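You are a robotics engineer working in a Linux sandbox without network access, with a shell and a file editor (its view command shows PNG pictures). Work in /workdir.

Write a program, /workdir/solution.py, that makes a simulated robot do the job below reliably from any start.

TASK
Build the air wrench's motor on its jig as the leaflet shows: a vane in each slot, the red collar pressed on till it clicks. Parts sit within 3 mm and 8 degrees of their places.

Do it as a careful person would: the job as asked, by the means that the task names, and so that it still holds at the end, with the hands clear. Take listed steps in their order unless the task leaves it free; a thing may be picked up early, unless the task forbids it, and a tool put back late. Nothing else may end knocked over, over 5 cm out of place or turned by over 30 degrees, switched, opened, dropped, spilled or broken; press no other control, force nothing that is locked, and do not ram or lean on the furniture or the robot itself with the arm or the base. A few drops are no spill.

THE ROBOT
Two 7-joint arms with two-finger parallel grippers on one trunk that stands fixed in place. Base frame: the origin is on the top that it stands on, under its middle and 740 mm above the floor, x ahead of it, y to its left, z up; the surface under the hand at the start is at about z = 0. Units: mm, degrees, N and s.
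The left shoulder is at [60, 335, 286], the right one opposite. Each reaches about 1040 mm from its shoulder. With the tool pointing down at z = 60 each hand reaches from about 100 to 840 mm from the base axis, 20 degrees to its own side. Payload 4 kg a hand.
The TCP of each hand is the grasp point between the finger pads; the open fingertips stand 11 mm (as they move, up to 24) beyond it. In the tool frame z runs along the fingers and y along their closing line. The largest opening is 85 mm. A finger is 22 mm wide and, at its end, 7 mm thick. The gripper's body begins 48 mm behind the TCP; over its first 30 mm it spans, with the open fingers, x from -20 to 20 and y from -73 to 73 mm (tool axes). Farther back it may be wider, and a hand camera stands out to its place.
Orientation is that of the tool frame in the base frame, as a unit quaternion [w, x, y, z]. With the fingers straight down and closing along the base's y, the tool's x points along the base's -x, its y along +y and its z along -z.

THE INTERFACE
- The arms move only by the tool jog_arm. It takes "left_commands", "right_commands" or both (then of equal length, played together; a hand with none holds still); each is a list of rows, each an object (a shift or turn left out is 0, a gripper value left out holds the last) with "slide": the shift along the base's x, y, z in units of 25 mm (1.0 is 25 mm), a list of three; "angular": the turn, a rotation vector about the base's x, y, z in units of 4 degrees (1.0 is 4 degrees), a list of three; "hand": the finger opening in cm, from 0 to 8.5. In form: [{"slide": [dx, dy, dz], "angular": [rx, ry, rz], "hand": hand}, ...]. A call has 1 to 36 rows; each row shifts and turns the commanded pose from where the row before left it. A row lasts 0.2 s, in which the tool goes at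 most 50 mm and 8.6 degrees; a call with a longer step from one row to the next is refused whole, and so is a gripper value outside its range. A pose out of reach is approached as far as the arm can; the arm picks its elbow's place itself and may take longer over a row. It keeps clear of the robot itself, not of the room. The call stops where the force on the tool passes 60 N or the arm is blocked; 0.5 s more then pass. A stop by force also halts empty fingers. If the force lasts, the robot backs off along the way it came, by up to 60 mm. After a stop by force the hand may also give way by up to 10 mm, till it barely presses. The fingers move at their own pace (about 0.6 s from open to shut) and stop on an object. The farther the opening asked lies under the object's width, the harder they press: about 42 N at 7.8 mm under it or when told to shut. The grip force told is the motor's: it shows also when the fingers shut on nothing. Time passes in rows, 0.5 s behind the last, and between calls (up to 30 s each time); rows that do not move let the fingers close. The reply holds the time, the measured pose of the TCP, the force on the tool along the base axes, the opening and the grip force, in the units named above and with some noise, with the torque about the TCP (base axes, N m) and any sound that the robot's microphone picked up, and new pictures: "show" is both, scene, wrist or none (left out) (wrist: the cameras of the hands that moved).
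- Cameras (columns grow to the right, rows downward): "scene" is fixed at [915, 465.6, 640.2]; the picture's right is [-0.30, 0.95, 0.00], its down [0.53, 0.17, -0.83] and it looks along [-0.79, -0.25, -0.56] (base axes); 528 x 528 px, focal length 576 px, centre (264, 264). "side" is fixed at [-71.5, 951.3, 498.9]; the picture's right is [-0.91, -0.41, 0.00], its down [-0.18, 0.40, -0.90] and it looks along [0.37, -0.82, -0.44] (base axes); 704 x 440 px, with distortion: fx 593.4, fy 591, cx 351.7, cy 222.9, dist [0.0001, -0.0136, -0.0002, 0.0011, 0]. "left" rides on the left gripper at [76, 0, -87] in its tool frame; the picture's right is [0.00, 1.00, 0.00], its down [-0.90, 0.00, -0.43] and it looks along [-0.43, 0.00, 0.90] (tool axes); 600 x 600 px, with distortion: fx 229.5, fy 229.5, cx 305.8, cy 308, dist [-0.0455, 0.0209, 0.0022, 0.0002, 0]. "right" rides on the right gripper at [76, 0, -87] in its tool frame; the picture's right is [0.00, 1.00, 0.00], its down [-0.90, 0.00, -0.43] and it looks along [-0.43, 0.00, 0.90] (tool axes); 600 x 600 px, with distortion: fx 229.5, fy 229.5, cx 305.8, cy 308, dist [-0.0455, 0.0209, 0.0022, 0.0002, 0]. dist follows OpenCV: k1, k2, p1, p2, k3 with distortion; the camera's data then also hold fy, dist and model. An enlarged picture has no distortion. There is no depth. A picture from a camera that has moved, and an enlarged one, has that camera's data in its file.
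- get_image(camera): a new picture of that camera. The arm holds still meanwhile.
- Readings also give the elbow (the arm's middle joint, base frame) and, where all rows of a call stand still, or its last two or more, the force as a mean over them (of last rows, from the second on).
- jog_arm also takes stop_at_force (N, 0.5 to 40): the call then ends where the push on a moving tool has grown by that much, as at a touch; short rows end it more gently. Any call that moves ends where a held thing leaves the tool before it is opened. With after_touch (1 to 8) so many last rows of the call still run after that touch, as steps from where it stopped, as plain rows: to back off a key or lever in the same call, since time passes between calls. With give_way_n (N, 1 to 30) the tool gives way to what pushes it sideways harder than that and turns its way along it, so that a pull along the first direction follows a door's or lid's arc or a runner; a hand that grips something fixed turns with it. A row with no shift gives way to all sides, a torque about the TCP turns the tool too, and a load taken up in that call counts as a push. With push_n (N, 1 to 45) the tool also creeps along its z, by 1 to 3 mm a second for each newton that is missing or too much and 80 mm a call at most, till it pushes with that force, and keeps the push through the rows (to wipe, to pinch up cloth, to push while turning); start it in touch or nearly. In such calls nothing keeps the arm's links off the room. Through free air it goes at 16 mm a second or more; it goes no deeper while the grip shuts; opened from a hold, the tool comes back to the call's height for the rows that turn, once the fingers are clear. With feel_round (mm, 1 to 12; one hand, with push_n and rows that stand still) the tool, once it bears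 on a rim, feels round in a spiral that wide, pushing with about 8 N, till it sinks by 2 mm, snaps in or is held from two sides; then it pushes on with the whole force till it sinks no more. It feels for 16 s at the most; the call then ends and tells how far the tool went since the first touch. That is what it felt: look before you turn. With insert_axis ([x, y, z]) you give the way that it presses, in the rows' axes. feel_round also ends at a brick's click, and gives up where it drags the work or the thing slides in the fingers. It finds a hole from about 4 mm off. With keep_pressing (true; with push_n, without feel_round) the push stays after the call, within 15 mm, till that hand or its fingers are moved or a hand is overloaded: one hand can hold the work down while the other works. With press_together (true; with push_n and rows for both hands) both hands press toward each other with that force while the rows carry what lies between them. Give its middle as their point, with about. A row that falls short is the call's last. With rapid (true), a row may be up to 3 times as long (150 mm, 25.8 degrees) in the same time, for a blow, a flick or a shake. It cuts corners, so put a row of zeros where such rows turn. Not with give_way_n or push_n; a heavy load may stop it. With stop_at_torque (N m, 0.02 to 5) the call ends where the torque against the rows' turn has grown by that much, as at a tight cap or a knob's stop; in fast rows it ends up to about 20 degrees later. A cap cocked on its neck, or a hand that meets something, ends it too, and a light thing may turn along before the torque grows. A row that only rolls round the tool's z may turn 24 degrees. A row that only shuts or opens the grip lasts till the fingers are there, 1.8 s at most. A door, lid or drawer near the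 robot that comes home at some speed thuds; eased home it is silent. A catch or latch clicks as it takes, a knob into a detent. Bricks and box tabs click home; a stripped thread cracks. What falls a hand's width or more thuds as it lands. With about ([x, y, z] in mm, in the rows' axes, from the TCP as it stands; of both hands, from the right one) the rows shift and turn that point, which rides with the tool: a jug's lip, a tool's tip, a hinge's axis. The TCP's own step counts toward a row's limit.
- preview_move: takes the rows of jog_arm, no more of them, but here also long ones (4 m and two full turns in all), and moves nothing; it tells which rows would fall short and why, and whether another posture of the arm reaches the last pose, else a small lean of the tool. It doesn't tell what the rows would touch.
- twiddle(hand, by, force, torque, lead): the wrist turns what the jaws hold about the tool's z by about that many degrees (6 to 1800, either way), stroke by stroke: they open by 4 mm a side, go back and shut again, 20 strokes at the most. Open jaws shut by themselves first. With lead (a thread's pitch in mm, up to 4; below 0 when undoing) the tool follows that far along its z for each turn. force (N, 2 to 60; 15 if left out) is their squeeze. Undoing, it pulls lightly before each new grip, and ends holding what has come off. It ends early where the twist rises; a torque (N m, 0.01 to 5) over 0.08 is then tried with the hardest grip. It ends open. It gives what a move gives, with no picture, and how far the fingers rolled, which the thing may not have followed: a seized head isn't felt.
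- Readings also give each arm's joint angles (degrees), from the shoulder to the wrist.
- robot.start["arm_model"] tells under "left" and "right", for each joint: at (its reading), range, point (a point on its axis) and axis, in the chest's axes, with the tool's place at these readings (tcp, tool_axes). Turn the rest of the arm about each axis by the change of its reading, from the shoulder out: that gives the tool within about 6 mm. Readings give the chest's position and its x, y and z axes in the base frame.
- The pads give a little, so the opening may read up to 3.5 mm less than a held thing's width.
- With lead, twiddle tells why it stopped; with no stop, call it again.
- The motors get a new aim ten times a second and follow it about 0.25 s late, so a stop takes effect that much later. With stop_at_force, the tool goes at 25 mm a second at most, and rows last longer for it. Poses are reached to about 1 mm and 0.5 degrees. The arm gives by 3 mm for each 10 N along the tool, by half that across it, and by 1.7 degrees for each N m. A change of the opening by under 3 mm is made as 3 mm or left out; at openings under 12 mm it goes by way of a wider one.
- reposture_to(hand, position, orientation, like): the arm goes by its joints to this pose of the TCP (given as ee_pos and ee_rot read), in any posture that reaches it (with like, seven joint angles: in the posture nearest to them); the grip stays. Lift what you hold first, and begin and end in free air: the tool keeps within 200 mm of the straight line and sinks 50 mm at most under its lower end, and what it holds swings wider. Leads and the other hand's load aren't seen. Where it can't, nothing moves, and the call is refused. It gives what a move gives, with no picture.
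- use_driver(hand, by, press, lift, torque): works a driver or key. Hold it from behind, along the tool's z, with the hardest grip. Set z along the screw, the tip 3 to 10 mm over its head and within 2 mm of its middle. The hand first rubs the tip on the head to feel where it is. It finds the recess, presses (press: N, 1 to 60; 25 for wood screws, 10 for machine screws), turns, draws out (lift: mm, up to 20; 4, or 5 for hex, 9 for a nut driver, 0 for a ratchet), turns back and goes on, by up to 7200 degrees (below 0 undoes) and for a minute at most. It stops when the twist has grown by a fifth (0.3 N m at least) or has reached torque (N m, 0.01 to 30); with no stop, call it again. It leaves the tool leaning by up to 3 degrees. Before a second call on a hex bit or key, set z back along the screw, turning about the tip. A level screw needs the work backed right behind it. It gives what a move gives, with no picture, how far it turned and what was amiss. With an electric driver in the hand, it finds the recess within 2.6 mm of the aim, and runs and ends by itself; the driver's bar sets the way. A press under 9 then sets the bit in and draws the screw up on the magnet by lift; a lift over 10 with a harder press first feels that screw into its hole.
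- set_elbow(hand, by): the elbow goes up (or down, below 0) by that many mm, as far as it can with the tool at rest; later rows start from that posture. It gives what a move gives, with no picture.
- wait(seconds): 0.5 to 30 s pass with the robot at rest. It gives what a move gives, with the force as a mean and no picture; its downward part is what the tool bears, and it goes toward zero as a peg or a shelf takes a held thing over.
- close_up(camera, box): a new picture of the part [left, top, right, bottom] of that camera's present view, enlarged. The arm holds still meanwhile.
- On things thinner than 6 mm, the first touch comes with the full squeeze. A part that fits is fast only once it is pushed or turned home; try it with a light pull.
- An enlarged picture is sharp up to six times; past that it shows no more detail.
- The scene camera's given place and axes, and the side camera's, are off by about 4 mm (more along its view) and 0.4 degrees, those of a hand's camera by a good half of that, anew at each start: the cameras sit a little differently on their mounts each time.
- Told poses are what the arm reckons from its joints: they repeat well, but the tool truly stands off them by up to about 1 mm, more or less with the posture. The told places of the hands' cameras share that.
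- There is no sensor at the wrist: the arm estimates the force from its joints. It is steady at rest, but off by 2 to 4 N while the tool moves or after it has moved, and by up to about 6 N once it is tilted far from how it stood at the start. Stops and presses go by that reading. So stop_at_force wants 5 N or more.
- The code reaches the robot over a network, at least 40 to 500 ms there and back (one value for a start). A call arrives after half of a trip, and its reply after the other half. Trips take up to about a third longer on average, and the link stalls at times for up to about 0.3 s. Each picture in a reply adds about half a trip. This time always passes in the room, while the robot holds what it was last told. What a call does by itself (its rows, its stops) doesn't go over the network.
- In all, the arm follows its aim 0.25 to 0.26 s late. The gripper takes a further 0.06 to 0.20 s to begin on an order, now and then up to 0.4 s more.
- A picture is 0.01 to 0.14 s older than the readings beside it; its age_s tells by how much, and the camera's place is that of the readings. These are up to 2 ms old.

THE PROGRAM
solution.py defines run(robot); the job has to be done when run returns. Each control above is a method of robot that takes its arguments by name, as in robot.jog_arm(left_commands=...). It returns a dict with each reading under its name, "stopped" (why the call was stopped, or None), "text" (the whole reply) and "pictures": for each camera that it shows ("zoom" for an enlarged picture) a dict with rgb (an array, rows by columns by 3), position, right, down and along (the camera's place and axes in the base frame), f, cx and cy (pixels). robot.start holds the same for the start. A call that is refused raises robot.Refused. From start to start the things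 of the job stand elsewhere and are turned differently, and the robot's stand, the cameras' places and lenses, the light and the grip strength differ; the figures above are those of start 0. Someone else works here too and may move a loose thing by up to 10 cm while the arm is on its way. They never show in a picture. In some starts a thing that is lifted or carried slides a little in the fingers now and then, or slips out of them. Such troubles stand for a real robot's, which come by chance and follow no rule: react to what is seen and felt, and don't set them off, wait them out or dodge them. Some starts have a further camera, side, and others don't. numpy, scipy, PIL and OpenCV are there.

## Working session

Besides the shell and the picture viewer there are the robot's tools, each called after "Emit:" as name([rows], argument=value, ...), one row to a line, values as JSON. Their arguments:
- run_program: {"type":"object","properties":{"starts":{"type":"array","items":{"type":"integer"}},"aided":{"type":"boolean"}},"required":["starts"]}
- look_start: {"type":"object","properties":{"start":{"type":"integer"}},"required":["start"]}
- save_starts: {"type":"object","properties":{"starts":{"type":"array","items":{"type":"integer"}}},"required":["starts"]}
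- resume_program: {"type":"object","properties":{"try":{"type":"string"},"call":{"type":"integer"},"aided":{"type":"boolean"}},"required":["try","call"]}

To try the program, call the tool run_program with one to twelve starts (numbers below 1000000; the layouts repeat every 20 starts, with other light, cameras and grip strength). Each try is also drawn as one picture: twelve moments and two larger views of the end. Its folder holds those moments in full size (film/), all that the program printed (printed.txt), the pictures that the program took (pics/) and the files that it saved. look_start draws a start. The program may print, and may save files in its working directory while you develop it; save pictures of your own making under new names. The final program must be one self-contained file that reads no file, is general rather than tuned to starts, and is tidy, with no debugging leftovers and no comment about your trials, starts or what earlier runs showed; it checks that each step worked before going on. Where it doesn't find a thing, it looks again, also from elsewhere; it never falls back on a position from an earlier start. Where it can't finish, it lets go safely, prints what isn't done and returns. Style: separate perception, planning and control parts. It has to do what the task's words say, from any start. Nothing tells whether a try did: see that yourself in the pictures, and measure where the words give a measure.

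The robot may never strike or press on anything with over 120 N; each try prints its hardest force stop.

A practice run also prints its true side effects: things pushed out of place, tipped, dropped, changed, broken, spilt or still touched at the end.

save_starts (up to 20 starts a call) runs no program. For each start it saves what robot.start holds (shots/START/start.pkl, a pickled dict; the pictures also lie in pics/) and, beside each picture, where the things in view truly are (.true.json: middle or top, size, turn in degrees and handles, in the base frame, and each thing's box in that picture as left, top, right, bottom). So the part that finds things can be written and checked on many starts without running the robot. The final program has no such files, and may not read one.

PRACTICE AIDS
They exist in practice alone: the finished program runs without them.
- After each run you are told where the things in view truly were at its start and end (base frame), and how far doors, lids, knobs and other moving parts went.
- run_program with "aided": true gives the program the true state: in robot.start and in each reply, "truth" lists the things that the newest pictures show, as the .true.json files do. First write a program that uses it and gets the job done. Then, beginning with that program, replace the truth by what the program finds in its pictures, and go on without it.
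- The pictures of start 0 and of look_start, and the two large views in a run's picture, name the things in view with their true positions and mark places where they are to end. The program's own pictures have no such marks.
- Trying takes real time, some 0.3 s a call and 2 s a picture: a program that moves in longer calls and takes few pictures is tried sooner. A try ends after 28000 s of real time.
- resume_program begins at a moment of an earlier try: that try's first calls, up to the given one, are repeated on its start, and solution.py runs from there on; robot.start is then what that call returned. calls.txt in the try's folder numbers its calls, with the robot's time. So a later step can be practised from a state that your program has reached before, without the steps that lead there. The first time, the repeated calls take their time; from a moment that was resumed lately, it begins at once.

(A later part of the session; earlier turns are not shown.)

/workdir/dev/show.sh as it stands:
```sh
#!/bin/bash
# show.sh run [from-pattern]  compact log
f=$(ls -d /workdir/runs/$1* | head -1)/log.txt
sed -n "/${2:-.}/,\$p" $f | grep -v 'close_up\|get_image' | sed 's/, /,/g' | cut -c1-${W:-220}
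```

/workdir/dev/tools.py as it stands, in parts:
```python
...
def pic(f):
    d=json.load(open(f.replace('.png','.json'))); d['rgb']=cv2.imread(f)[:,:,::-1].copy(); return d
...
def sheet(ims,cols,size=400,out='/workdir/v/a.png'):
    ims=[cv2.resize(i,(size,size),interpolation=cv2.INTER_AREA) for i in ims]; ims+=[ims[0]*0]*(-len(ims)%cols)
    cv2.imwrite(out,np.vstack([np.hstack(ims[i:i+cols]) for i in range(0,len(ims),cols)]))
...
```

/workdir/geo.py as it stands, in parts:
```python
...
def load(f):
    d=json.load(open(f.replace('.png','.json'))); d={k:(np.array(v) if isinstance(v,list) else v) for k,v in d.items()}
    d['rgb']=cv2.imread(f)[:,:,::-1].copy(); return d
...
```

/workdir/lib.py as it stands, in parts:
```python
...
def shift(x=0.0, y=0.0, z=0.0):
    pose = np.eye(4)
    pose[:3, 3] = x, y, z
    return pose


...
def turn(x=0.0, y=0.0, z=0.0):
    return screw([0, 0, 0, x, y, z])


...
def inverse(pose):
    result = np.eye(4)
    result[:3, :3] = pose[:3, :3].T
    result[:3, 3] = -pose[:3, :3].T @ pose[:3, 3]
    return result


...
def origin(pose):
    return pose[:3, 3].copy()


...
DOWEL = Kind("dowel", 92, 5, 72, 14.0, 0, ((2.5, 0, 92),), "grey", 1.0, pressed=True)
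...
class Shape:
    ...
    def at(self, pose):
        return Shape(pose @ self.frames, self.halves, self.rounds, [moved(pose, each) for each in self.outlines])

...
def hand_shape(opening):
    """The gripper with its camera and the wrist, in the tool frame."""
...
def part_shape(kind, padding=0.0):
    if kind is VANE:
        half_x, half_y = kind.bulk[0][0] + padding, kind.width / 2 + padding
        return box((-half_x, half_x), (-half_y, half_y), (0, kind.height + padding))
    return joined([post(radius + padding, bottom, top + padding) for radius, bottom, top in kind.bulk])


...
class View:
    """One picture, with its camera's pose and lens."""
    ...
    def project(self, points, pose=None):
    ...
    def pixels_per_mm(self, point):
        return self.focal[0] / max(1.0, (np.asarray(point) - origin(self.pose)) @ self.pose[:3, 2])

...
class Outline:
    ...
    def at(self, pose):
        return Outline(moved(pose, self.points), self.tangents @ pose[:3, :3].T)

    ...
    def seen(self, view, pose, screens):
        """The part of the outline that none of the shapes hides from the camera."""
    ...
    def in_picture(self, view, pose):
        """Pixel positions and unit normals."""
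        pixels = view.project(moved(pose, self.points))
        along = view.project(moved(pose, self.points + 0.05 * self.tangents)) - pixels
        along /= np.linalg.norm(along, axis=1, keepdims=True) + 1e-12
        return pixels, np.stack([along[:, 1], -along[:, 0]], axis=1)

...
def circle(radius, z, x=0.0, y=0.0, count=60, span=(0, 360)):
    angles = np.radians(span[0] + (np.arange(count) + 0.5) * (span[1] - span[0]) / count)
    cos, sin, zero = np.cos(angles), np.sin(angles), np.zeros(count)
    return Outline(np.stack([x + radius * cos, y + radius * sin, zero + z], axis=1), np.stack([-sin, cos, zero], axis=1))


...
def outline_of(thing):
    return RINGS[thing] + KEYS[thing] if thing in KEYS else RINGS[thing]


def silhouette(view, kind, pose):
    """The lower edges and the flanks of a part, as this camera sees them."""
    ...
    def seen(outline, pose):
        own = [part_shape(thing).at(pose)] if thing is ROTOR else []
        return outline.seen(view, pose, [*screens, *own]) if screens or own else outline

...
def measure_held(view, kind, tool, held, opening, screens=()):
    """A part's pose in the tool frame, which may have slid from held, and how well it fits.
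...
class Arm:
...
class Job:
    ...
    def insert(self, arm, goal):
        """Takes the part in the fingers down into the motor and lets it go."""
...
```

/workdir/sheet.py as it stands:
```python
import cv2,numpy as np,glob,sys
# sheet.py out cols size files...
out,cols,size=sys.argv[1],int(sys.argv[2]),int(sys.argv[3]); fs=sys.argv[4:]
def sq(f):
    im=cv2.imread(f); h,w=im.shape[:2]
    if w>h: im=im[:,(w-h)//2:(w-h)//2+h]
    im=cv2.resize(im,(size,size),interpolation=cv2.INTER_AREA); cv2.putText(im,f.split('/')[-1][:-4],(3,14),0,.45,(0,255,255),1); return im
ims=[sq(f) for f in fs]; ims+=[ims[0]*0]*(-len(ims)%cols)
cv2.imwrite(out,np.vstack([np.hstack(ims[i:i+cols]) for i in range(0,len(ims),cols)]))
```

```bash
cd /workdir; W=260 dev/show.sh 024_start0 | grep -v '^  #' | head -60
```

```text
recognise jig False 0.74 [295. 262.   0.] [293.58 261.     0.  ] 0 fit 1.0 colours 0.7
leaflet 0.81 [573.84 251.81   0.  ] 4.02
cal [295.44 256.76  -1.54] -0.13 0.95
cal [293.36 258.33  -1.39] -0.11 0.97
cal [294.48 261.02  -1.56] -0.11 1.0
cal [297.32 260.64  -1.56] -0.13 0.97
CAL left [-0.01 -0.67 -2.17] [0.17 0.05 0.02] [295.31 259.16   0.  ]
hunches [('bronz',0.95,253.0,485.0),('stand',0.88,367.0,445.0),('beari',0.79,187.0,331.0),('rotor',0.57,297.0,547.0),('cylin_',0.55,361.0,471.0),('cylin_',0.53,361.0,415.0),('cylin',0.45,401.0,181.0),('rotor_',0.36,363.0,401.0),('rotor_',0.36,363.0,487.0),('cy
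recognise bronze end plate False 0.94 [253.24 484.79   0.  ] [253.06 485.22   0.  ] -147 fit 0.98 colours 0.99
recognise stand False 0.88 [367.24 444.79   0.  ] [366.51 444.35   0.  ] 0 fit 0.49 colours 0.95
recognise bearing False 0.79 [187.24 330.79   0.  ] [186.49 330.45   0.  ] 0 fit 0.9 colours 0.99
recognise rotor False 0.57 [297.24 546.79   0.  ] [297.2  547.41   0.  ] 46 fit 0.97 colours 0.56
recognise cylinder True 0.55 [361.24 470.79   0.  ] [332.64 470.78  29.  ] 0 fit 0.66 colours 0.28
recognise stand False 0.14 [405.24 184.79   0.  ] [411.78 188.27   0.  ] -180 fit 0.21 colours 0.07
hunches [('stand',0.77,367.0,441.0),('stand',0.09,335.0,411.0),('alloy',0.06,287.0,537.0),('rack',0.05,293.0,487.0),('alloy',0.02,323.0,519.0)]
recognise stand False 0.1 [334.58 411.43   0.  ] [332.77 409.46   0.  ] -96 fit 0.13 colours 0.09
recognise alloy end plate False 0.06 [286.58 537.43   0.  ] [287.98 530.38   0.  ] 68 fit 0.24 colours 0.04
cal [294.8  261.     1.46] 0.06 0.98
cal [294.63 258.85   1.59] 0.09 0.96
cal [292.69 258.65   1.26] 0.08 0.97
cal [291.77 260.79   1.33] 0.07 0.99
CAL right [-0.39 -2.14  0.56] [-0.05 -0.09 -0.04] [293.53 260.05   0.  ]
hunches [('alloy',0.81,368.0,-44.0),('rack',0.64,250.0,66.0),('colla',0.55,152.0,-78.0),('rack',0.18,250.0,12.0),('stand',0.14,256.0,104.0),('stand',0.1,256.0,18.0),('alloy',0.04,332.0,-26.0)]
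recognise alloy end plate False 0.81 [367.82 -43.89   0.  ] [366.27 -42.49   0.  ] -24 fit 0.58 colours 0.86
recognise rack False 0.64 [249.82  66.11   0.  ] [247.77  64.89   0.  ] 0 fit 0.61 colours 0.88
recognise collar False 0.55 [151.82 -77.89   0.  ] [148.67 -81.67   0.  ] 0 fit 0.79 colours 0.77
hunches [('stand',0.06,212.0,-6.0),('stand',0.05,280.0,-4.0)]
hunches [('stand',0.2,411.0,174.0),('stand',0.12,417.0,134.0)]
recognise stand False 0.2 [411.49 174.24   0.  ] [406.11 183.16   0.  ] -181 fit 0.05 colours 0.19
recognise stand False 0.12 [417.49 134.24   0.  ] [408.09 128.93   0.  ] -13 fit 0.01 colours 0.1
hunches [('stand',0.1,396.0,169.0),('stand',0.06,330.0,399.0)]
recognise stand False 0.1 [395.71 169.36   0.  ] [388.61 177.22   0.  ] -91 fit 0.04 colours 0.1
hunches [('stand',0.59,362.0,444.0),('stand',0.32,402.0,182.0)]
recognise stand False 0.32 [401.71 181.66   0.  ] [400.64 182.     0.  ] -188 fit 0.11 colours 0.27
hunches [('stand',0.06,211.0,135.0),('stand',0.05,283.0,135.0)]
hunches [('stand',0.53,366.0,443.0),('stand',0.11,336.0,413.0)]
recognise stand False 0.11 [336.36 413.31   0.  ] [331.74 415.93   0.  ] -95 fit 0.13 colours 0.12
hunches [('stand',0.07,392.0,166.0),('stand',0.04,278.0,138.0)]
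recognise stand False 0.07 [391.56 166.4    0.  ] [398.66 159.27   0.  ] 10 fit 0.08 colours 0.09
hunches []
hunches []
hunches [('stand',0.07,390.0,147.0),('stand',0.06,212.0,-9.0)]
recognise stand False 0.07 [389.8 147.4   0. ] [389.09 136.57   0.  ] 8 fit 0.16 colours 0.06
hunches [('stand',0.04,278.0,-4.0),('stand',0.03,256.0,-42.0)]
hunches []
hunches [('stand',0.04,353.0,505.0)]
hunches [('stand',0.06,211.0,-15.0),('stand',0.04,243.0,-41.0)]
```

```bash
cd /workdir && W=260 dev/show.sh 024_start1 '== dowel' | sed 's/ q \[[^]]*\]//' | head -70
```

```text
== dowel 0.0 @61 cpu 6 
plan left 2.0 lean 0 goal [317.74 160.26  14.  ]
  #63 t90.4 r n21   [94.8,-693.3,220.8] F [-2.6,0.5,-1.6] w 85.1  
  #64 t92.0 set_elbow 16.36 [94.7,-693.3,220.8] 
  #65 t94.9 reposture_to  [95.8,-693.8,220.3] 
  #67 t100.1 l n21  1.9 [365.2,310.3,138.3] F [0.3,0.6,0.4] w 18.8  
confirm [365.7  310.06   8.  ] 89.97 was [365.75 310.92   8.  ] 89.97 fit 1.0 colours 1.0
  #70 t102.3 l n4   [366.0,310.0,130.6] F [0.5,0.3,-0.1] w 18.8  
  #71 t105.6 l n9 {'stop_at_force': 7.0}  [365.8,310.3,104.9] F [-0.3,0.5,0.2] w 18.8  
  #72 t106.9 l n1  0.0 [365.3,310.2,104.8] F [0.0,0.4,0.4] w 4.8  
  #73 t108.4 l n4   [365.5,310.2,124.5] F [0.0,-0.4,1.2] w 4.8  
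  #75 t111.4 l n9   [289.0,188.9,224.6] F [0.2,0.9,0.5] w 4.8  
  #76 t112.8 l n3   [288.5,188.9,139.0] F [-0.3,-0.2,-0.2] w 4.8  
hold [ -1.32   0.28 100.54] moved [-1.56  0.28  3.74] [-0.13 -1.07 -0.  ] fit 0.85 true ([0.0,0.1,-3.5],0) tilt 1.08
mark jig [ 0.49 -0.32  0.  ] -0.2 fit 0.97
  #79 t115.6 l n5   [317.3,160.5,139.2] F [-0.6,0.6,-1.1] w 4.8  
  #80 t117.3 l n5 {'stop_at_force': 7.0}  [317.8,159.7,132.9] F [-0.1,0.9,0.9] w 4.8  
  #81 t119.1 l n5 {'stop_at_force': 7.0}  [318.0,160.2,126.7] F [-0.7,2.2,3.0] w 4.8  
  #82 t120.4 l n7 {'stop_at_force': 14.0}  [318.0,159.9,126.1] F [-1.1,1.1,1.5] w 4.8 stopped in row 3 (left hand): TOUCH 
lowered [318.54 159.95  25.55] [318.24 159.86  14.  ]
  #83 t121.8 l n1  1.4 [317.9,160.8,126.3] F [-1.0,0.9,1.4] w 14.1  
  #84 t123.5 l n5   [317.3,160.6,153.9] F [0.6,0.0,-0.6] w 14.1  
  #86 t125.1 l n1  0.0 [317.5,160.8,152.7] F [0.8,0.4,1.6] w 0.0  
  #87 t126.6 l n4   [317.7,160.6,148.0] F [0.2,0.6,1.2] w 0.0  
  #88 t130.2 l n14 {'stop_at_force': 7.0}  [317.6,160.5,127.1] F [1.1,0.0,1.7] w 0.0  
touch -3.34
pressed -3 False
  #89 t131.9 l n5   [317.3,160.4,152.2] F [-1.1,0.0,-0.8] w 0.0  
SETBACK it isn't in the motor
== dowel 0.0 @89 cpu 7 
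plan left 0.0 lean 0 goal [317.74 160.26  14.  ]
  #91 t134.8 l n5  1.9 [365.8,310.1,152.1] F [-0.7,0.1,0.3] w 18.8  
  #92 t135.7 l n1   [365.8,310.1,138.6] F [1.0,0.5,2.1] w 18.8  
confirm [368.05 306.58   8.  ] 89.97 was [365.7  310.06   8.  ] 89.97 fit 0.05 colours 0.0
SETBACK it isn't where it was
== dowel 0.0 @94 cpu 9 
  #96 t138.1 l n4   [335.8,310.5,210.1] F [0.6,0.8,0.8] w 18.8  
hunches [('dowel_',0.22,252.0,171.0),('dowel_',0.2,360.0,127.0)]
recognise dowel True 0.22 [252.09 171.32   0.  ] [249.1 122.7   2.5] 88 fit 0.59 colours 0.26
  #100 t143.5 l n17   [91.8,693.8,220.3] F [0.9,-0.4,-0.2] w 18.8  
```

```bash
cd /workdir && W=260 dev/show.sh 024_start2 '== dowel' | sed 's/ q \[[^]]*\]//' | grep -v 'n[0-9]* .* w [0-9.]*  $' | head -150; cat /tmp/h1.py
```

```text
== dowel 0.0 @89 cpu 10 
plan left 2.0 lean 0 goal [318.47 160.3   14.  ]
  #93 t110.3 reposture_to  [93.4,-694.3,220.2] 
confirm [365.65 310.43   8.  ] 89.78 was [365.85 310.05   8.  ] 89.78 fit 1.0 colours 1.0
hold [ -2.15  -0.37 102.12] moved [-2.   -0.37  4.72] [-0.01 -1.37 -0.  ] fit 0.95 true ([0.3,0.8,-4.2],0) tilt 1.42
mark jig [ 0.08 -0.29  0.  ] -0.22 fit 0.93
  #110 t132.9 l n7 {'stop_at_force': 14.0}  [318.2,159.8,127.1] F [-0.5,0.5,-1.5] w 4.7 stopped in row 3 (left hand): TOUCH 
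lowered [318.96 159.56  24.96] [318.54 159.92  14.  ]
  #116 t140.9 l n14 {'stop_at_force': 7.0}  [318.7,160.4,141.5] F [0.7,-0.7,-1.2] w 0.0 stopped in row 8 (left hand): TOUCH 
touch 11.06
pressed -0.84 False
seat [-2.48  0.5   0.  ] [0. 0. 0.] fit 1.0 colours 1.0
== bronze end plate 0.0 @129 cpu 11 dow(22,-0,60 y-28 t2)
plan right 13.0 lean 10 goal [295.47 160.33  30.  ]
  #132 t164.2 reposture_to  [92.2,693.4,220.9] 
confirm [132.    -9.11   0.  ] -175.38 was [131.95  -8.81   0.  ] -175.86 fit 1.0 colours 1.0
  #144 t187.4 set_elbow 62.28 [360.0,160.7,153.5] 
hold [ 6.99 -0.24 25.58] moved [-0.26 -0.24  0.77] [0.19 0.41 0.08] fit 0.99 true ([0.7,-0.4,-0.3],0) tilt 0.2
mark jig [ 0.19 -0.12  0.  ] -0.06 fit 0.98
mark dowel [-2.5   0.46  0.  ] 0.0 fit 1.0
hold [ 7.01 -0.08 25.68] moved [0.01 0.17 0.09] [-0.27  0.   -0.24] fit 0.97 true ([1.1,0.1,-1.0],0) tilt 0.36
hold [ 6.88 -0.14 25.58] moved [-0.12 -0.07 -0.1 ] [ 0.18 -0.06  0.23] fit 0.96 true ([0.7,-0.1,-0.7],0) tilt 0.37
lowered [296.02 160.4   29.59] [295.66 160.21  30.  ]
seat [-0.06 -0.01  0.55] [ 0.02  0.15 -0.  ] fit 0.99 colours 1.0
== rotor 30 @160 cpu 13 dow(23,-0,60 y-28 t1) bro(-0,-0,38 y0 t0)
plan right 12.8 lean 20 goal [295.47 160.33  33.  ]
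  #161 preview right hand would fall short: row 12,13,14,15,16,17,18 (row 12: joint 6 at its end (1 is at the shoulder); short by 19.0 mm and 4.0 degrees; another posture of the arm reaches the last pose)
  #164 t213.3 reposture_to  [302.3,-94.4,290.5] 
confirm [162.07 379.67   0.  ] 27.96 was [162.72 378.92   0.  ] 28.12 fit 0.8 colours 0.67
hold [-22.75  -0.03  86.38] moved [-0.22 -0.03  1.13] [-0.33 -0.18 -0.65] fit 0.88 true ([0.5,-0.4,-0.9],0) tilt 0.23
mark bronze end plate [-0.3   0.19  0.  ] -0.0 fit 0.76
lowered [294.87 161.2   31.59] [295.17 160.52  33.  ]
seat [ 0.01  0.88 -0.24] [ 0.04  0.1  -0.6 ] fit 0.91 colours 0.71
== cylinder 0.0 @186 cpu 14 dow(23,-0,60 y-28 t1) bro(-0,-0,38 y0 t0) rot(-0,1,73 y60 t0)
plan right 1.3 lean 0 goal [295.47 160.33  42.  ]
confirm [424.2  229.26   0.  ] -67.51 was [423.62 227.79   0.  ] -69.31 fit 0.91 colours 1.0
hold [-1.37  0.17 45.21] moved [-0.88  0.17  0.91] [-0.15 -0.4  -0.22] fit 0.89 true ([0.8,-0.3,-0.8],0) tilt 0.44
mark bronze end plate [0.09 0.53 0.  ] -3.9 fit 0.88
mark rotor [0.58 0.7  0.  ] 0.55 fit 0.95
mark dowel [-0.71  0.29  0.  ] 0.0 fit 1.0
hold [-1.13 -0.25 45.41] moved [ 0.24 -0.42  0.2 ] [0.17 0.05 0.07] fit 0.89 true ([0.5,-0.5,-1.4],1) tilt 0.19
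hold [-1.52 -0.16 45.01] moved [-0.38  0.09 -0.4 ] [-0.13  0.08 -0.01] fit 0.88 true ([0.3,0.1,-1.5],1) tilt 0.25
lowered [295.41 161.29  44.08] [295.56 160.85  42.  ]
SETBACK it sticks on its way down
== cylinder 0.0 @217 cpu 15 dow(23,-1,60 y-28 t1) bro(-0,-0,38 y0 t0) rot(-0,-0,73 y60 t0) cyl(-1,1,146 y-4 t0)
hold [-1.26  0.3  45.13] moved [0.26 0.46 0.12] [ 0.   -0.83 -0.07] fit 0.88 true ([0.8,-0.8,-1.2],0) tilt 1.03
mark bronze end plate [-0.09  0.37  0.  ] -0.53 fit 0.81
mark rotor [0.12 0.67 0.  ] -0.05 fit 0.93
mark dowel [-0.89 -0.97  0.  ] 0.0 fit 1.0
hold [-1.57  0.01 45.07] moved [-0.31 -0.28 -0.06] [0.14 0.04 0.06] fit 0.88 true ([-0.1,-0.4,-0.6],1) tilt 0.06
hold [-1.66  0.17 45.56] moved [-0.09  0.16  0.49] [-0.05 -0.13  0.1 ] fit 0.89 true ([0.9,-0.2,-0.8],1) tilt 0.05
  #235 t307.4 r n5 {'stop_at_force': 7.0}  [294.3,160.9,89.4] F [-0.3,-1.5,-3.1] w 58.0 stopped in row 5 (right hand): TOUCH 
  #236 t309.4 r n5 {'stop_at_force': 7.0}  [294.2,160.8,89.4] F [-0.4,-1.2,-3.1] w 58.0 stopped in row 5 (right hand): TOUCH 
lowered [295.06 160.81  43.81] [295.38 160.7   42.  ]
seat [-1.43  0.49  2.87] [-0.21 -1.26  0.75] fit 0.97 colours 1.0
SETBACK it stands proud
== cylinder 0.0 @239 cpu 16 dow(23,-0,60 y-28 t1) bro(-0,-0,38 y0 t0) rot(-1,-0,73 y60 t0) cyl(-1,-0,68 y0 t1)
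plan right 0.4 lean 0 goal [295.47 160.33  42.  ]
confirm [293.04 161.2   44.87] 0.36 was [294.04 160.82  44.87] 0.69 fit 0.68 colours 1.0
hold [-2.58 -0.3  44.97] moved [-2.92 -0.3   1.04] [ 0.07 -1.7   0.31] fit 0.88 true ([1.2,-0.5,-0.6],1) tilt 1.68
mark bronze end plate [ 0.27 -0.07  0.  ] -4.82 fit 0.81
mark rotor [-0.15  0.29  0.  ] -0.02 fit 0.99
mark dowel [-1.31 -0.65  0.  ] 0.0 fit 1.0
hold [-2.11 -0.19 45.21] moved [0.47 0.11 0.24] [ 0.03 -0.03  0.16] fit 0.86 true ([-0.3,-0.4,-0.9],1) tilt 0.1
hold [-2.21 -0.04 45.23] moved [-0.09  0.15  0.01] [-0.13  0.12 -0.19] fit 0.89 true ([0.6,-0.4,-1.5],1) tilt 0.1
lowered [295.86 161.33  44.03] [295.74 160.26  42.  ]
SETBACK it sticks on its way down
== cylinder 0.0 @270 cpu 18 dow(23,-2,60 y-28 t3) bro(-0,-0,38 y-1 t0) rot(-1,-0,73 y59 t0) cyl(-0,-0,146 y-5 t1)
hold [-2.43 -0.07 45.6 ] moved [-0.23 -0.03  0.37] [-0.42  0.22  0.05] fit 0.9 true ([0.4,-0.3,-1.1],1) tilt 0.63
mark bronze end plate [ 0.04 -0.37  0.  ] -4.12 fit 0.75
mark rotor [-0.49  0.06  0.  ] 59.28 fit 0.99
mark dowel [-1.02 -3.72  0.  ] 0.0 fit 0.98
hold [-2.26  0.04 45.46] moved [ 0.17  0.11 -0.14] [-0.    0.04  0.1 ] fit 0.9 true ([0.3,-0.2,-1.4],1) tilt 0.15
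hold [-2.2   0.31 45.67] moved [0.07 0.27 0.2 ] [-0.03  0.02 -0.07] fit 0.9 true ([0.4,-0.9,-1.6],1) tilt 0.14
lowered [296.18 160.97  43.89] [295.51 159.96  42.  ]
seat [-0.74  0.82  3.05] [-0.27  0.25 -2.93] fit 0.96 colours 1.0
SETBACK it stands proud
== cylinder 0.0 @292 cpu 19 dow(23,-1,60 y-28 t1) bro(-0,-0,38 y-1 t0) rot(-1,-0,73 y59 t0) cyl(-0,1,68 y-4 t0)
plan right 0.4 lean 0 goal [295.47 160.33  42.  ]
  #295 t386.2 set_elbow 20.99 [295.2,160.8,144.9] 
confirm [296.66 160.69  45.05] -5.35 was [294.73 161.15  45.05] -3.0 fit 0.63 colours 0.99
hold [-1.33  0.44 46.05] moved [-1.52  0.44  1.5 ] [-0.49 -0.18  3.92] fit 0.93 true ([0.2,-0.3,-1.2],0) tilt 0.42
mark bronze end plate [-0.33 -0.25  0.  ] -1.05 fit 0.9
mark rotor [-0.76  0.25  0.  ] 58.86 fit 1.0
mark dowel [-0.3  -1.57  0.  ] 0.0 fit 1.0
hold [-1.02  0.46 46.26] moved [0.31 0.02 0.21] [-0.07  0.45  6.58] fit 0.95 true ([-0.8,-0.1,-1.3],2) tilt 0.6
SETBACK it didn't go in
== cylinder 0.0 @317 cpu 21 dow(24,-1,60 y-28 t1) bro(-0,-0,38 y-1 t0) rot(-1,-0,73 y59 t0) cyl(-0,-1,147 y4 t2)
hold [-0.04  0.07 45.78] moved [ 0.98 -0.39 -0.49] [0.13 2.19 2.43] fit 0.97 true ([-0.1,0.3,-1.8],2) tilt 2.11
mark bronze end plate [-0.32  0.    0.  ] -1.13 fit 0.84
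mark rotor [-0.6   0.43  0.  ] 58.84 fit 0.98
mark dowel [ 0.9  -1.59  0.  ] 0.0 fit 1.0
hold [ 2.24  0.12 45.66] moved [ 2.28  0.05 -0.12] [0.19 4.92 0.54] fit 0.95 true ([-0.2,0.4,-0.5],5) tilt 4.98
SETBACK it didn't go in
== cylinder 0.0 @332 cpu 21 dow(25,-1,60 y-28 t3) bro(-0,-0,38 y-1 t0) rot(-0,-0,73 y59 t0) cyl(4,-1,146 y13 t1)
hold [ 2.46  0.35 45.76] moved [0.22 0.23 0.1 ] [0.04 0.27 0.53] fit 0.96 true ([0.2,0.3,-0.7],1) tilt 0.2
mark bronze end plate [0.14 0.01 0.  ] -1.06 fit 0.74
mark rotor [-0.38  0.18  0.  ] 58.71 fit 0.93
mark dowel [ 3.21 -1.74  0.  ] 0.0 fit 1.0
hold [ 2.98  0.44 45.44] moved [ 0.52  0.09 -0.32] [0.   0.98 0.65] fit 0.91 true ([0.4,-0.3,-1.1],2) tilt 1.41
SETBACK it didn't go in
== cylinder 0.0 @347 cpu 22 dow(25,-1,60 y-28 t3) bro(1,-0,38 y-1 t0) rot(-0,-0,73 y59 t0) cyl(5,-0,146 y14 t2)
hold [ 3.68 -0.29 45.3 ] moved [ 0.71 -0.73 -0.14] [0.21 1.86 0.53] fit 0.95 true ([-0.0,0.1,-0.7],2) tilt 2.0
mark bronze end plate [0.29 0.27 0.  ] -1.15 fit 0.77
mark rotor [-0.08  0.37  0.  ] 58.78 fit 0.94
mark dowel [ 4.12 -1.76  0.  ] 0.0 fit 1.0
  #358 t448.4 r n5 {'stop_at_force': 7.0}  [303.3,158.6,149.4] F [0.5,0.1,-3.6] w 58.0 stopped in row 5 (right hand): TOUCH 
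hold [ 4.87  0.23 45.07] moved [ 1.19  0.52 -0.23] [0.07 2.36 0.37] fit 0.93 true ([-0.1,-0.4,-0.3],3) tilt 2.42
SETBACK it didn't go in
== cylinder 0.0 @362 cpu 22 dow(25,-1,60 y-28 t3) bro(1,-0,38 y-1 t0) rot(-0,-0,73 y59 t0) cyl(5,-1,147 y15 t0)
hold [ 4.77  0.14 44.89] moved [-0.1  -0.09 -0.17] [ 0.09  0.15 -0.08] fit 0.96 true ([0.4,0.8,-1.5],0) tilt 0.33
mark bronze end plate [0.37 0.13 0.  ] -3.01 fit 0.86
mark rotor [-0.12  0.15  0.  ] 58.86 fit 0.95
mark dowel [ 4.28 -1.67  0.  ] 0.0 fit 1.0
  #373 t463.2 r n5 {'stop_at_force': 7.0}  [304.9,158.6,149.3] F [-0.9,0.6,-2.2] w 58.0 stopped in row 5 (right hand): TOUCH 
hold [ 5.75  0.07 44.7 ] moved [ 0.98 -0.07 -0.19] [0.01 1.69 0.27] fit 0.96 true ([-0.1,-0.0,-1.1],2) tilt 1.83
SETBACK it didn't go in
== cylinder 0.0 @377 cpu 23 dow(25,-1,60 y-28 t4) bro(1,-0,38 y-1 t0) rot(-0,-0,73 y59 t0) cyl(6,-1,146 y14 t0)
hold [ 5.79 -0.05 44.45] moved [ 0.04 -0.12 -0.26] [ 0.07  0.16 -0.53] fit 0.95 true ([-0.2,0.2,-1.4],0) tilt 0.15
mark bronze end plate [0.35 0.19 0.  ] -1.11 fit 0.88
mark rotor [-0.17  0.29  0.  ] 58.79 fit 0.97
mark dowel [ 4.54 -1.53  0.  ] 0.0 fit 1.0
  #388 t478.0 r n5 {'stop_at_force': 7.0}  [306.3,159.2,148.7] F [0.1,-0.6,-4.0] w 58.0 stopped in row 5 (right hand): TOUCH 
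hold [ 7.3   0.06 44.31] moved [ 1.51  0.11 -0.13] [-0.04  3.44  0.75] fit 0.94 true ([0.2,0.4,-0.6],3) tilt 3.22
SETBACK it didn't go in
== cylinder 0.0 @392 cpu 23 dow(25,-1,60 y-28 t4) bro(1,-0,38 y-1 t0) rot(-0,-0,73 y59 t0) cyl(7,-0,146 y15 t0)
hold [ 7.24  0.02 44.35] moved [-0.07 -0.04  0.03] [ 0.05 -0.02 -0.21] fit 0.95 true ([0.0,0.4,-1.4],0) tilt 0.22
mark bronze end plate [ 0.3  -0.06  0.  ] -1.05 fit 0.91
mark rotor [-0.2   0.05  0.  ] 59.06 fit 0.99
mark dowel [ 4.57 -1.39  0.  ] 0.0 fit 1.0
  #403 t492.5 r n5 {'stop_at_force': 7.0}  [306.7,159.3,149.4] F [-1.7,-1.0,-2.4] w 58.0 stopped in row 5 (right hand): TOUCH 
hold [ 7.73  0.22 44.4 ] moved [0.49 0.2  0.05] [0.   0.61 0.09] fit 0.94 true ([-0.2,0.3,-0.7],1) tilt 0.7
SETBACK it didn't go in
== cylinder 0.0 @407 cpu 23 dow(25,-1,60 y-28 t4) bro(1,-0,38 y-1 t0) rot(-0,-0,73 y59 t0) cyl(6,-0,146 y16 t0)
hold [ 7.74 -0.23 44.05] moved [ 0.01 -0.44 -0.35] [ 0.09  0.08 -0.03] fit 0.94 true ([0.4,0.6,-1.5],0) tilt 0.06
mark bronze end plate [0.24 0.14 0.  ] -1.05 fit 0.94
mark rotor [-0.19  0.23  0.  ] 58.9 fit 0.97
mark dowel [ 4.62 -1.4   0.  ] 0.0 fit 1.0
hold [ 9.03  0.06 43.67] moved [ 1.29  0.29 -0.38] [-0.07  3.08  0.13] fit 0.94 true ([0.3,0.7,-0.7],3) tilt 3.16
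SETBACK it didn't go in
hold [ 8.88 -0.07 43.47] moved [-0.15 -0.13 -0.2 ] [-0.02  0.17  0.05] fit 0.95 true ([0.5,0.4,-0.9],1) tilt 0.53
hold [ 9.58  0.23 44.03] moved [0.7  0.31 0.56] [-0.07 -0.1  -0.32] fit 0.94 true ([0.1,-0.1,-1.3],0) tilt 0.27
lowered [455.08 -79.72  -1.4 ] [455.2  -79.85   0.  ]
  #436 t535.0 set_elbow 16.35 [93.0,-693.9,220.5] 
  #437 t537.7 reposture_to  [92.7,-693.9,220.1] 
import sys,pickle; sys.path.insert(0,'/workdir/dev')
from tools import *
st=pickle.load(open('runs/020_start3/state_0219.pkl','rb'))
d,load,corr,mat=st['arms']['left']
v=View(pic('runs/020_start3/pics/278_zoom.png'),corr,mat)
start=pickle.load(open(st['start'],'rb'))
class R: pass
r=R(); r.start=start; arm=Arm(r,'left')
tool=v.told@inverse(arm.camera.mount)
print(origin(tool), origin(corr), rotation_vector(corr))
held=shift(-7.28,0,59.11)@turn(y=180)
ims=[]
scr=[hand_shape(0).at(tool)]
for h in (held,):
    pose=tool@h
    o=(silhouette(v,VANE,pose)).seen(v,pose,scr+[part_shape(VANE).at(pose)])
    print(len(o.points), support(v,o,pose,.25))
    ims.append(draw(v,o,pose))
h2,fit=measure_held(v,VANE,tool,held,2.8); print(origin(h2),rotation_vector(h2@inverse(held)),fit)
pose=tool@h2
o=(silhouette(v,VANE,pose)).seen(v,pose,scr+[part_shape(VANE).at(pose)])
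ims.append(draw(v,o,pose))
ims=[cv2.resize(i[150:500,125:475],(700,700),interpolation=cv2.INTER_CUBIC) for i in ims]
sheet(ims,2,700)
```

```bash
cd /workdir && W=260 dev/show.sh 024_start4 '== dowel' | sed 's/ q \[[^]]*\]//' | grep -v 'n[0-9]* .* w [0-9.]*  $' | head -70
```

```text
== dowel 0.0 @57 cpu 5 
plan right 0.3 lean 0 goal [217.92 109.91  14.  ]
confirm [265.09 259.63   8.  ] -269.84 was [264.76 260.2    8.  ] -269.84 fit 1.0 colours 1.0
hold [-0.56  0.46 97.78] moved [-0.84  0.46  0.48] [-0.04 -0.58 -0.  ] fit 0.97 true ([-0.2,-0.8,-0.4],0) tilt 0.69
mark jig [-0.07 -0.19  0.  ] -0.02 fit 0.99
lowered [218.93 110.83  19.62] [217.85 109.71  14.  ]
  #80 t106.1 r n15 {'stop_at_force': 7.0}  [218.5,110.0,135.8] F [-0.3,0.2,-0.3] w 0.0 stopped in row 14 (right hand): TOUCH 
touch 5.36
pressed -1.24 False
seat [-1.1  -0.99  0.  ] [0. 0. 0.] fit 1.0 colours 1.0
== bronze end plate 0.0 @91 cpu 7 dow(22,0,60 y4 t1)
plan right 9.0 lean 0 goal [194.92 109.93  30.  ]
  #92 preview right hand would fall short: row 15 (row 15: the arm would meet the other arm; short by 6.0 mm and 5.0 degrees; another posture of the arm reaches the last pose)
  #95 t125.2 reposture_to  [174.0,-14.7,290.3] 
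  #96 preview right hand would fall short: row 15 (row 15: the arm would meet the other arm; short by 7.0 mm and 3.0 degrees; another posture of the arm reaches the last pose)
SETBACK the right arm has no way there
== bronze end plate 0.0 @96 cpu 7 dow(22,0,60 y4 t1)
plan right 15.5 lean 20 goal [194.92 109.93  30.  ]
confirm [138.69 214.72   0.  ] -80.53 was [138.17 214.     0.  ] -80.37 fit 0.8 colours 0.99
hold [ 9.91  0.14 25.46] moved [ 1.32  0.14 -0.57] [ 0.89 -1.01  2.33] fit 0.88 true ([-1.8,-0.2,1.2],0) tilt 1.14
mark jig [ 0.28 -0.02  0.  ] 0.0 fit 0.85
mark dowel [-1.01 -0.48  0.  ] 0.0 fit 1.0
hold [10.    0.07 25.38] moved [ 0.09 -0.07 -0.08] [-0.1   0.13 -0.15] fit 0.88 true ([-1.3,-0.7,0.6],1) tilt 0.11
hold [ 8.89 -0.21 26.3 ] moved [-1.11 -0.28  0.92] [-0.36 -2.46 -1.06] fit 0.81 true ([-0.8,-0.7,-0.4],2) tilt 2.19
SETBACK it didn't go in
== bronze end plate 0.0 @122 cpu 9 dow(23,-1,60 y4 t1) bro(0,-2,130 y2 t1)
hold [ 8.81 -0.04 26.56] moved [-0.08  0.18  0.26] [-0.08 -1.77  0.28] fit 0.84 true ([-0.7,0.2,-0.2],1) tilt 1.83
mark jig [ 0.2  -0.11  0.  ] 0.01 fit 0.82
mark dowel [ 0.73 -2.01  0.  ] 0.0 fit 1.0
hold [ 8.43  0.03 26.39] moved [-0.37  0.06 -0.17] [-0.06 -0.01 -0.3 ] fit 0.79 true ([-0.5,0.1,-0.8],1) tilt 0.15
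hold [ 9.48  0.38 26.02] moved [ 1.05  0.35 -0.37] [ 0.32 -0.5   1.15] fit 0.88 true ([-1.6,-0.7,0.6],0) tilt 0.77
SETBACK it didn't go in
== bronze end plate 0.0 @139 cpu 9 dow(23,0,60 y3 t1) bro(0,-1,130 y1 t1)
hold [ 8.91 -0.07 26.85] moved [-0.57 -0.45  0.83] [-0.06  0.02 -0.38] fit 0.88 true ([-1.0,-0.2,-0.6],1) tilt 0.2
mark jig [ 0.27 -0.1   0.  ] 0.02 fit 0.84
mark dowel [-0.53 -0.8   0.  ] 0.0 fit 1.0
hold [ 8.73  0.08 26.07] moved [-0.18  0.15 -0.78] [-0.14  0.38 -0.35] fit 0.85 true ([-0.8,-0.2,-0.0],1) tilt 0.34
hold [ 9.52  0.02 25.64] moved [ 0.79 -0.06 -0.43] [-0.17 -0.73  0.72] fit 0.86 true ([-1.5,0.2,0.4],0) tilt 1.0
SETBACK it didn't go in
== bronze end plate 0.0 @156 cpu 10 dow(23,0,60 y3 t0) bro(-1,-1,129 y2 t1)
hold [ 8.14 -0.12 26.62] moved [-1.37 -0.14  0.98] [-0.03  0.29 -1.31] fit 0.78 true ([-0.2,0.1,-1.0],1) tilt 0.45
mark jig [ 0.21 -0.21  0.  ] 0.0 fit 0.84
mark dowel [-0.28 -0.24  0.  ] 0.0 fit 1.0
hold [ 8.52 -0.2  26.57] moved [ 0.37 -0.07 -0.05] [ 0.15 -0.    0.26] fit 0.84 true ([-0.6,-0.6,-0.3],1) tilt 0.13
hold [ 8.1   0.   26.73] moved [-0.42  0.2   0.16] [ 0.05 -2.25  0.24] fit 0.85 true ([-0.8,-0.5,-0.6],1) tilt 2.3
SETBACK it didn't go in
== bronze end plate 0.0 @173 cpu 10 dow(23,-1,60 y3 t2) bro(1,-2,130 y2 t0)
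hold [ 7.71  0.03 26.81] moved [-0.38  0.03  0.08] [-0.37 -0.15 -0.65] fit 0.84 true ([-0.1,-0.2,-0.6],0) tilt 0.43
mark jig [0.35 0.02 0.  ] -0.01 fit 0.86
mark dowel [ 1.35 -1.99  0.  ] 0.0 fit 1.0
hold [ 7.44 -0.08 27.28] moved [-0.27 -0.11  0.47] [ 0.15 -0.41  0.12] fit 0.86 true ([0.3,0.1,-0.7],1) tilt 0.23
hold [ 8.94 -0.21 25.91] moved [ 1.5  -0.13 -1.36] [-0.33 -0.05  0.69] fit 0.88 true ([-1.5,0.3,0.9],1) tilt 0.58
SETBACK it didn't go in
== bronze end plate 0.0 @190 cpu 11 dow(23,0,60 y3 t0) bro(1,0,129 y1 t1)
hold [ 7.44 -0.15 27.55] moved [-1.5   0.05  1.63] [ 0.14  0.57 -3.83] fit 0.86 true ([0.4,-0.3,-1.2],1) tilt 0.82
mark jig [0.22 0.04 0.  ] -0.0 fit 0.84
mark dowel [1.05 0.6  0.  ] 0.0 fit 1.0
hold [ 6.8   0.25 28.05] moved [-0.64  0.4   0.5 ] [-0.   -0.53  0.27] fit 0.81 true ([-0.3,-0.4,-0.7],1) tilt 0.6
hold [ 8.58 -0.24 26.61] moved [ 1.78 -0.49 -1.44] [ 0.27 -0.18  1.39] fit 0.87 true ([-1.7,-0.5,-0.3],1) tilt 0.59
SETBACK it didn't go in
== bronze end plate 0.0 @207 cpu 11 dow(22,1,60 y3 t1) bro(-2,0,129 y1 t1)
hold [ 6.66  0.02 28.23] moved [-1.93  0.26  1.62] [-0.14  0.08 -1.41] fit 0.77 true ([0.6,-0.4,-1.5],1) tilt 0.19
mark jig [ 0.28 -0.31  0.  ] 0.01 fit 0.86
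mark dowel [-1.66  0.77  0.  ] 0.0 fit 1.0
hold [ 7.1  -0.03 28.09] moved [ 0.45 -0.05 -0.14] [ 0.1  -0.14  0.31] fit 0.85 true ([0.1,-0.7,-0.7],1) tilt 0.13
hold [ 8.76 -0.23 26.18] moved [ 1.66 -0.2  -1.91] [-0.1  -0.56  1.39] fit 0.89 true ([-1.6,-0.5,0.5],1) tilt 0.79
SETBACK it didn't go in
== bronze end plate 0.0 @224 cpu 12 dow(23,0,60 y2 t0) bro(-1,-1,129 y2 t1)
hold [ 6.7   0.21 27.66] moved [-2.06  0.44  1.48] [-0.44  1.18 -2.85] fit 0.89 true ([-0.1,-0.2,-0.8],1) tilt 1.26
mark jig [ 0.32 -0.34  0.  ] 0.02 fit 0.89
```

```bash
cd /workdir && df -h . | tail -1
grep -n "hold " -B1 runs/024_start1/log.txt | head; grep -n "hold " -B1 runs/024_start2/log.txt | grep zoom | head -8 | cut -c1-80;  grep -n "hold " -B1 runs/024_start4/log.txt | grep zoom | head -5 | cut -c1-80; grep -n "recognise stand" -B1 runs/024_start0/log.txt | head -2; grep -n "mark bronze" -B1 runs/024_start2/log.txt | grep zoom | head -3
```

```text
/dev/vda        252G  2.0G   80G   3% /
88-  #77 close_up ['pics/093_zoom.png']
89:hold [ -1.32   0.28 100.54] moved [-1.56  0.28  3.74] [-0.13 -1.07 -0.  ] fit 0.85 true ([0.0, 0.1, -3.5], 0) tilt 1.08
128-  #105 close_up ['pics/123_zoom.png']
173-  #146 close_up ['pics/170_zoom.png']
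182-  #152 close_up ['pics/176_zoom.png']
187-  #156 close_up ['pics/181_zoom.png']
210-  #177 close_up ['pics/204_zoom.png']
236-  #199 close_up ['pics/229_zoom.png']
248-  #207 close_up ['pics/237_zoom.png']
252-  #210 close_up ['pics/240_zoom.png']
80-  #69 close_up ['pics/082_zoom.png']
127-  #109 close_up ['pics/130_zoom.png']
136-  #115 close_up ['pics/136_zoom.png']
141-  #119 close_up ['pics/141_zoom.png']
150-  #126 close_up ['pics/149_zoom.png']
29-  #26 close_up ['pics/031_zoom.png']
30:recognise stand False 0.88 [367.24 444.79   0.  ] [366.51 444.35   0.  ] 0 fit 0.49 colours 0.95
212-  #178 close_up ['pics/205_zoom.png']
238-  #200 close_up ['pics/230_zoom.png']
268-  #222 close_up ['pics/253_zoom.png']
```

```bash
cd /workdir && R=runs/024_start; python3 sheet.py v/a.png 3 600 ${R}1/pics/093_zoom.png ${R}2/pics/123_zoom.png ${R}2/pics/229_zoom.png ${R}2/pics/230_zoom.png ${R}4/pics/130_zoom.png ${R}0/pics/031_zoom.png
```

```text
(no output)
```

View /workdir/v/a.png

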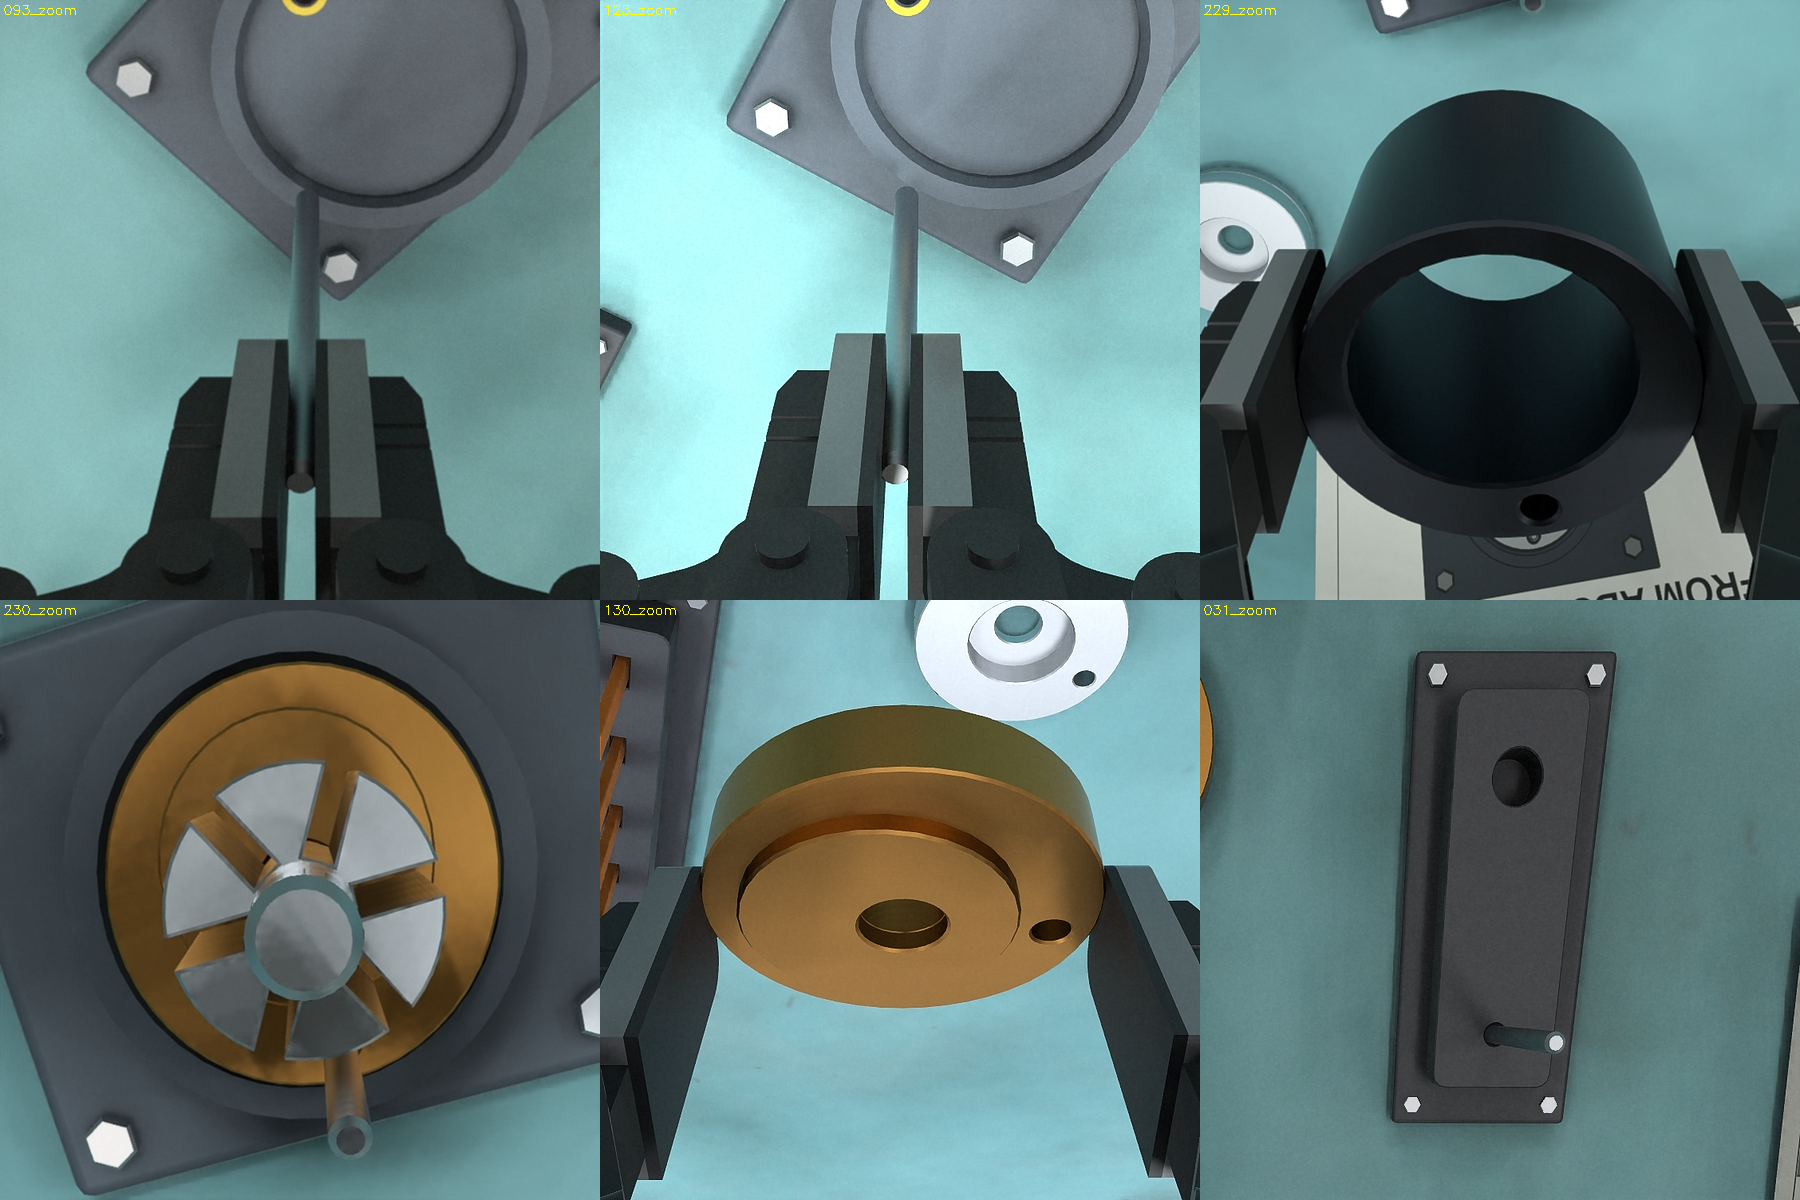

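```bash
cd /workdir && cat >> dev/tools.py <<'E'
import pickle
def at_state(run,call,side,picture):
    """view, tool pose, state for a picture taken after this checkpoint"""
    folder=glob.glob(f'/workdir/runs/{run}*')[0]
    st=pickle.load(open(f'{folder}/state_{call:04d}.pkl','rb')); d,load,corr,mat=st['arms'][side]
    v=View(pic(f'{folder}/pics/{picture:03d}_zoom.png'),corr,mat)
    class R: pass
    r=R(); r.start=pickle.load(open(st['start'],'rb')); arm=Arm(r,side)
    return v,v.told@inverse(arm.camera.mount),st
def crop(im,view,point,half,size=600):
    c=view.project(np.array(point)); h=half*view.pixels_per_mm(point); s=size/(2*h)
    return cv2.warpAffine(im,np.array([[s,0,size/2-s*(c[0]-.5)],[0,s,size/2-s*(c[1]-.5)]]),(size,size),flags=cv2.INTER_CUBIC)
def big(view,items,point,half,size=600,gamma=1):
    """enlarged crop with outlines drawn afterwards; items = (outline,pose,colour)"""
    im=(255*(view.rgb[:,:,::-1]/255.)**gamma).astype(np.uint8)
    im=crop(im,view,point,half,size); c=view.project(np.array(point)); s=size/(2*half*view.pixels_per_mm(point))
    for o,pose,col in items:
        for p in o.in_picture(view,pose)[0]: cv2.circle(im,tuple(np.round(((p-c)*s+size/2)*8).astype(int)),12,col,-1,cv2.LINE_AA,3)
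    return im
E
cat > /tmp/h4.py <<'E'
import sys; sys.path.insert(0,'/workdir/dev')
from tools import *
ims=[]
for run,call,p,h0 in (('024_start1',61,93,(0.24,0,96.8)),('024_start2',89,123,(-.15,0,97.4))):
    v,tool,st=at_state(run,call,'left',p)
    held=shift(*h0)@turn(y=180); pose=tool@held
    h,fit=measure_held(v,DOWEL,tool,held,4.8); print(origin(h),fit)
    o=(outline_of(DOWEL)+silhouette(v,DOWEL,pose)).seen(v,pose,[hand_shape(2).at(tool),part_shape(DOWEL).at(pose)])
    it=[(o,pose,(0,255,0)),(o,tool@h,(0,0,255))]
    ims+=[big(v,it,origin(pose),6,450,.7),big(v,it,origin(pose@shift(z=92)),6,450,.7)]
sheet(ims,4,450)
E
python3 /tmp/h4.py
```

```text
[ -1.27   0.11 100.6 ] 0.8474528789520264
[ -1.64  -0.17 102.01] 0.9545454382896423
```

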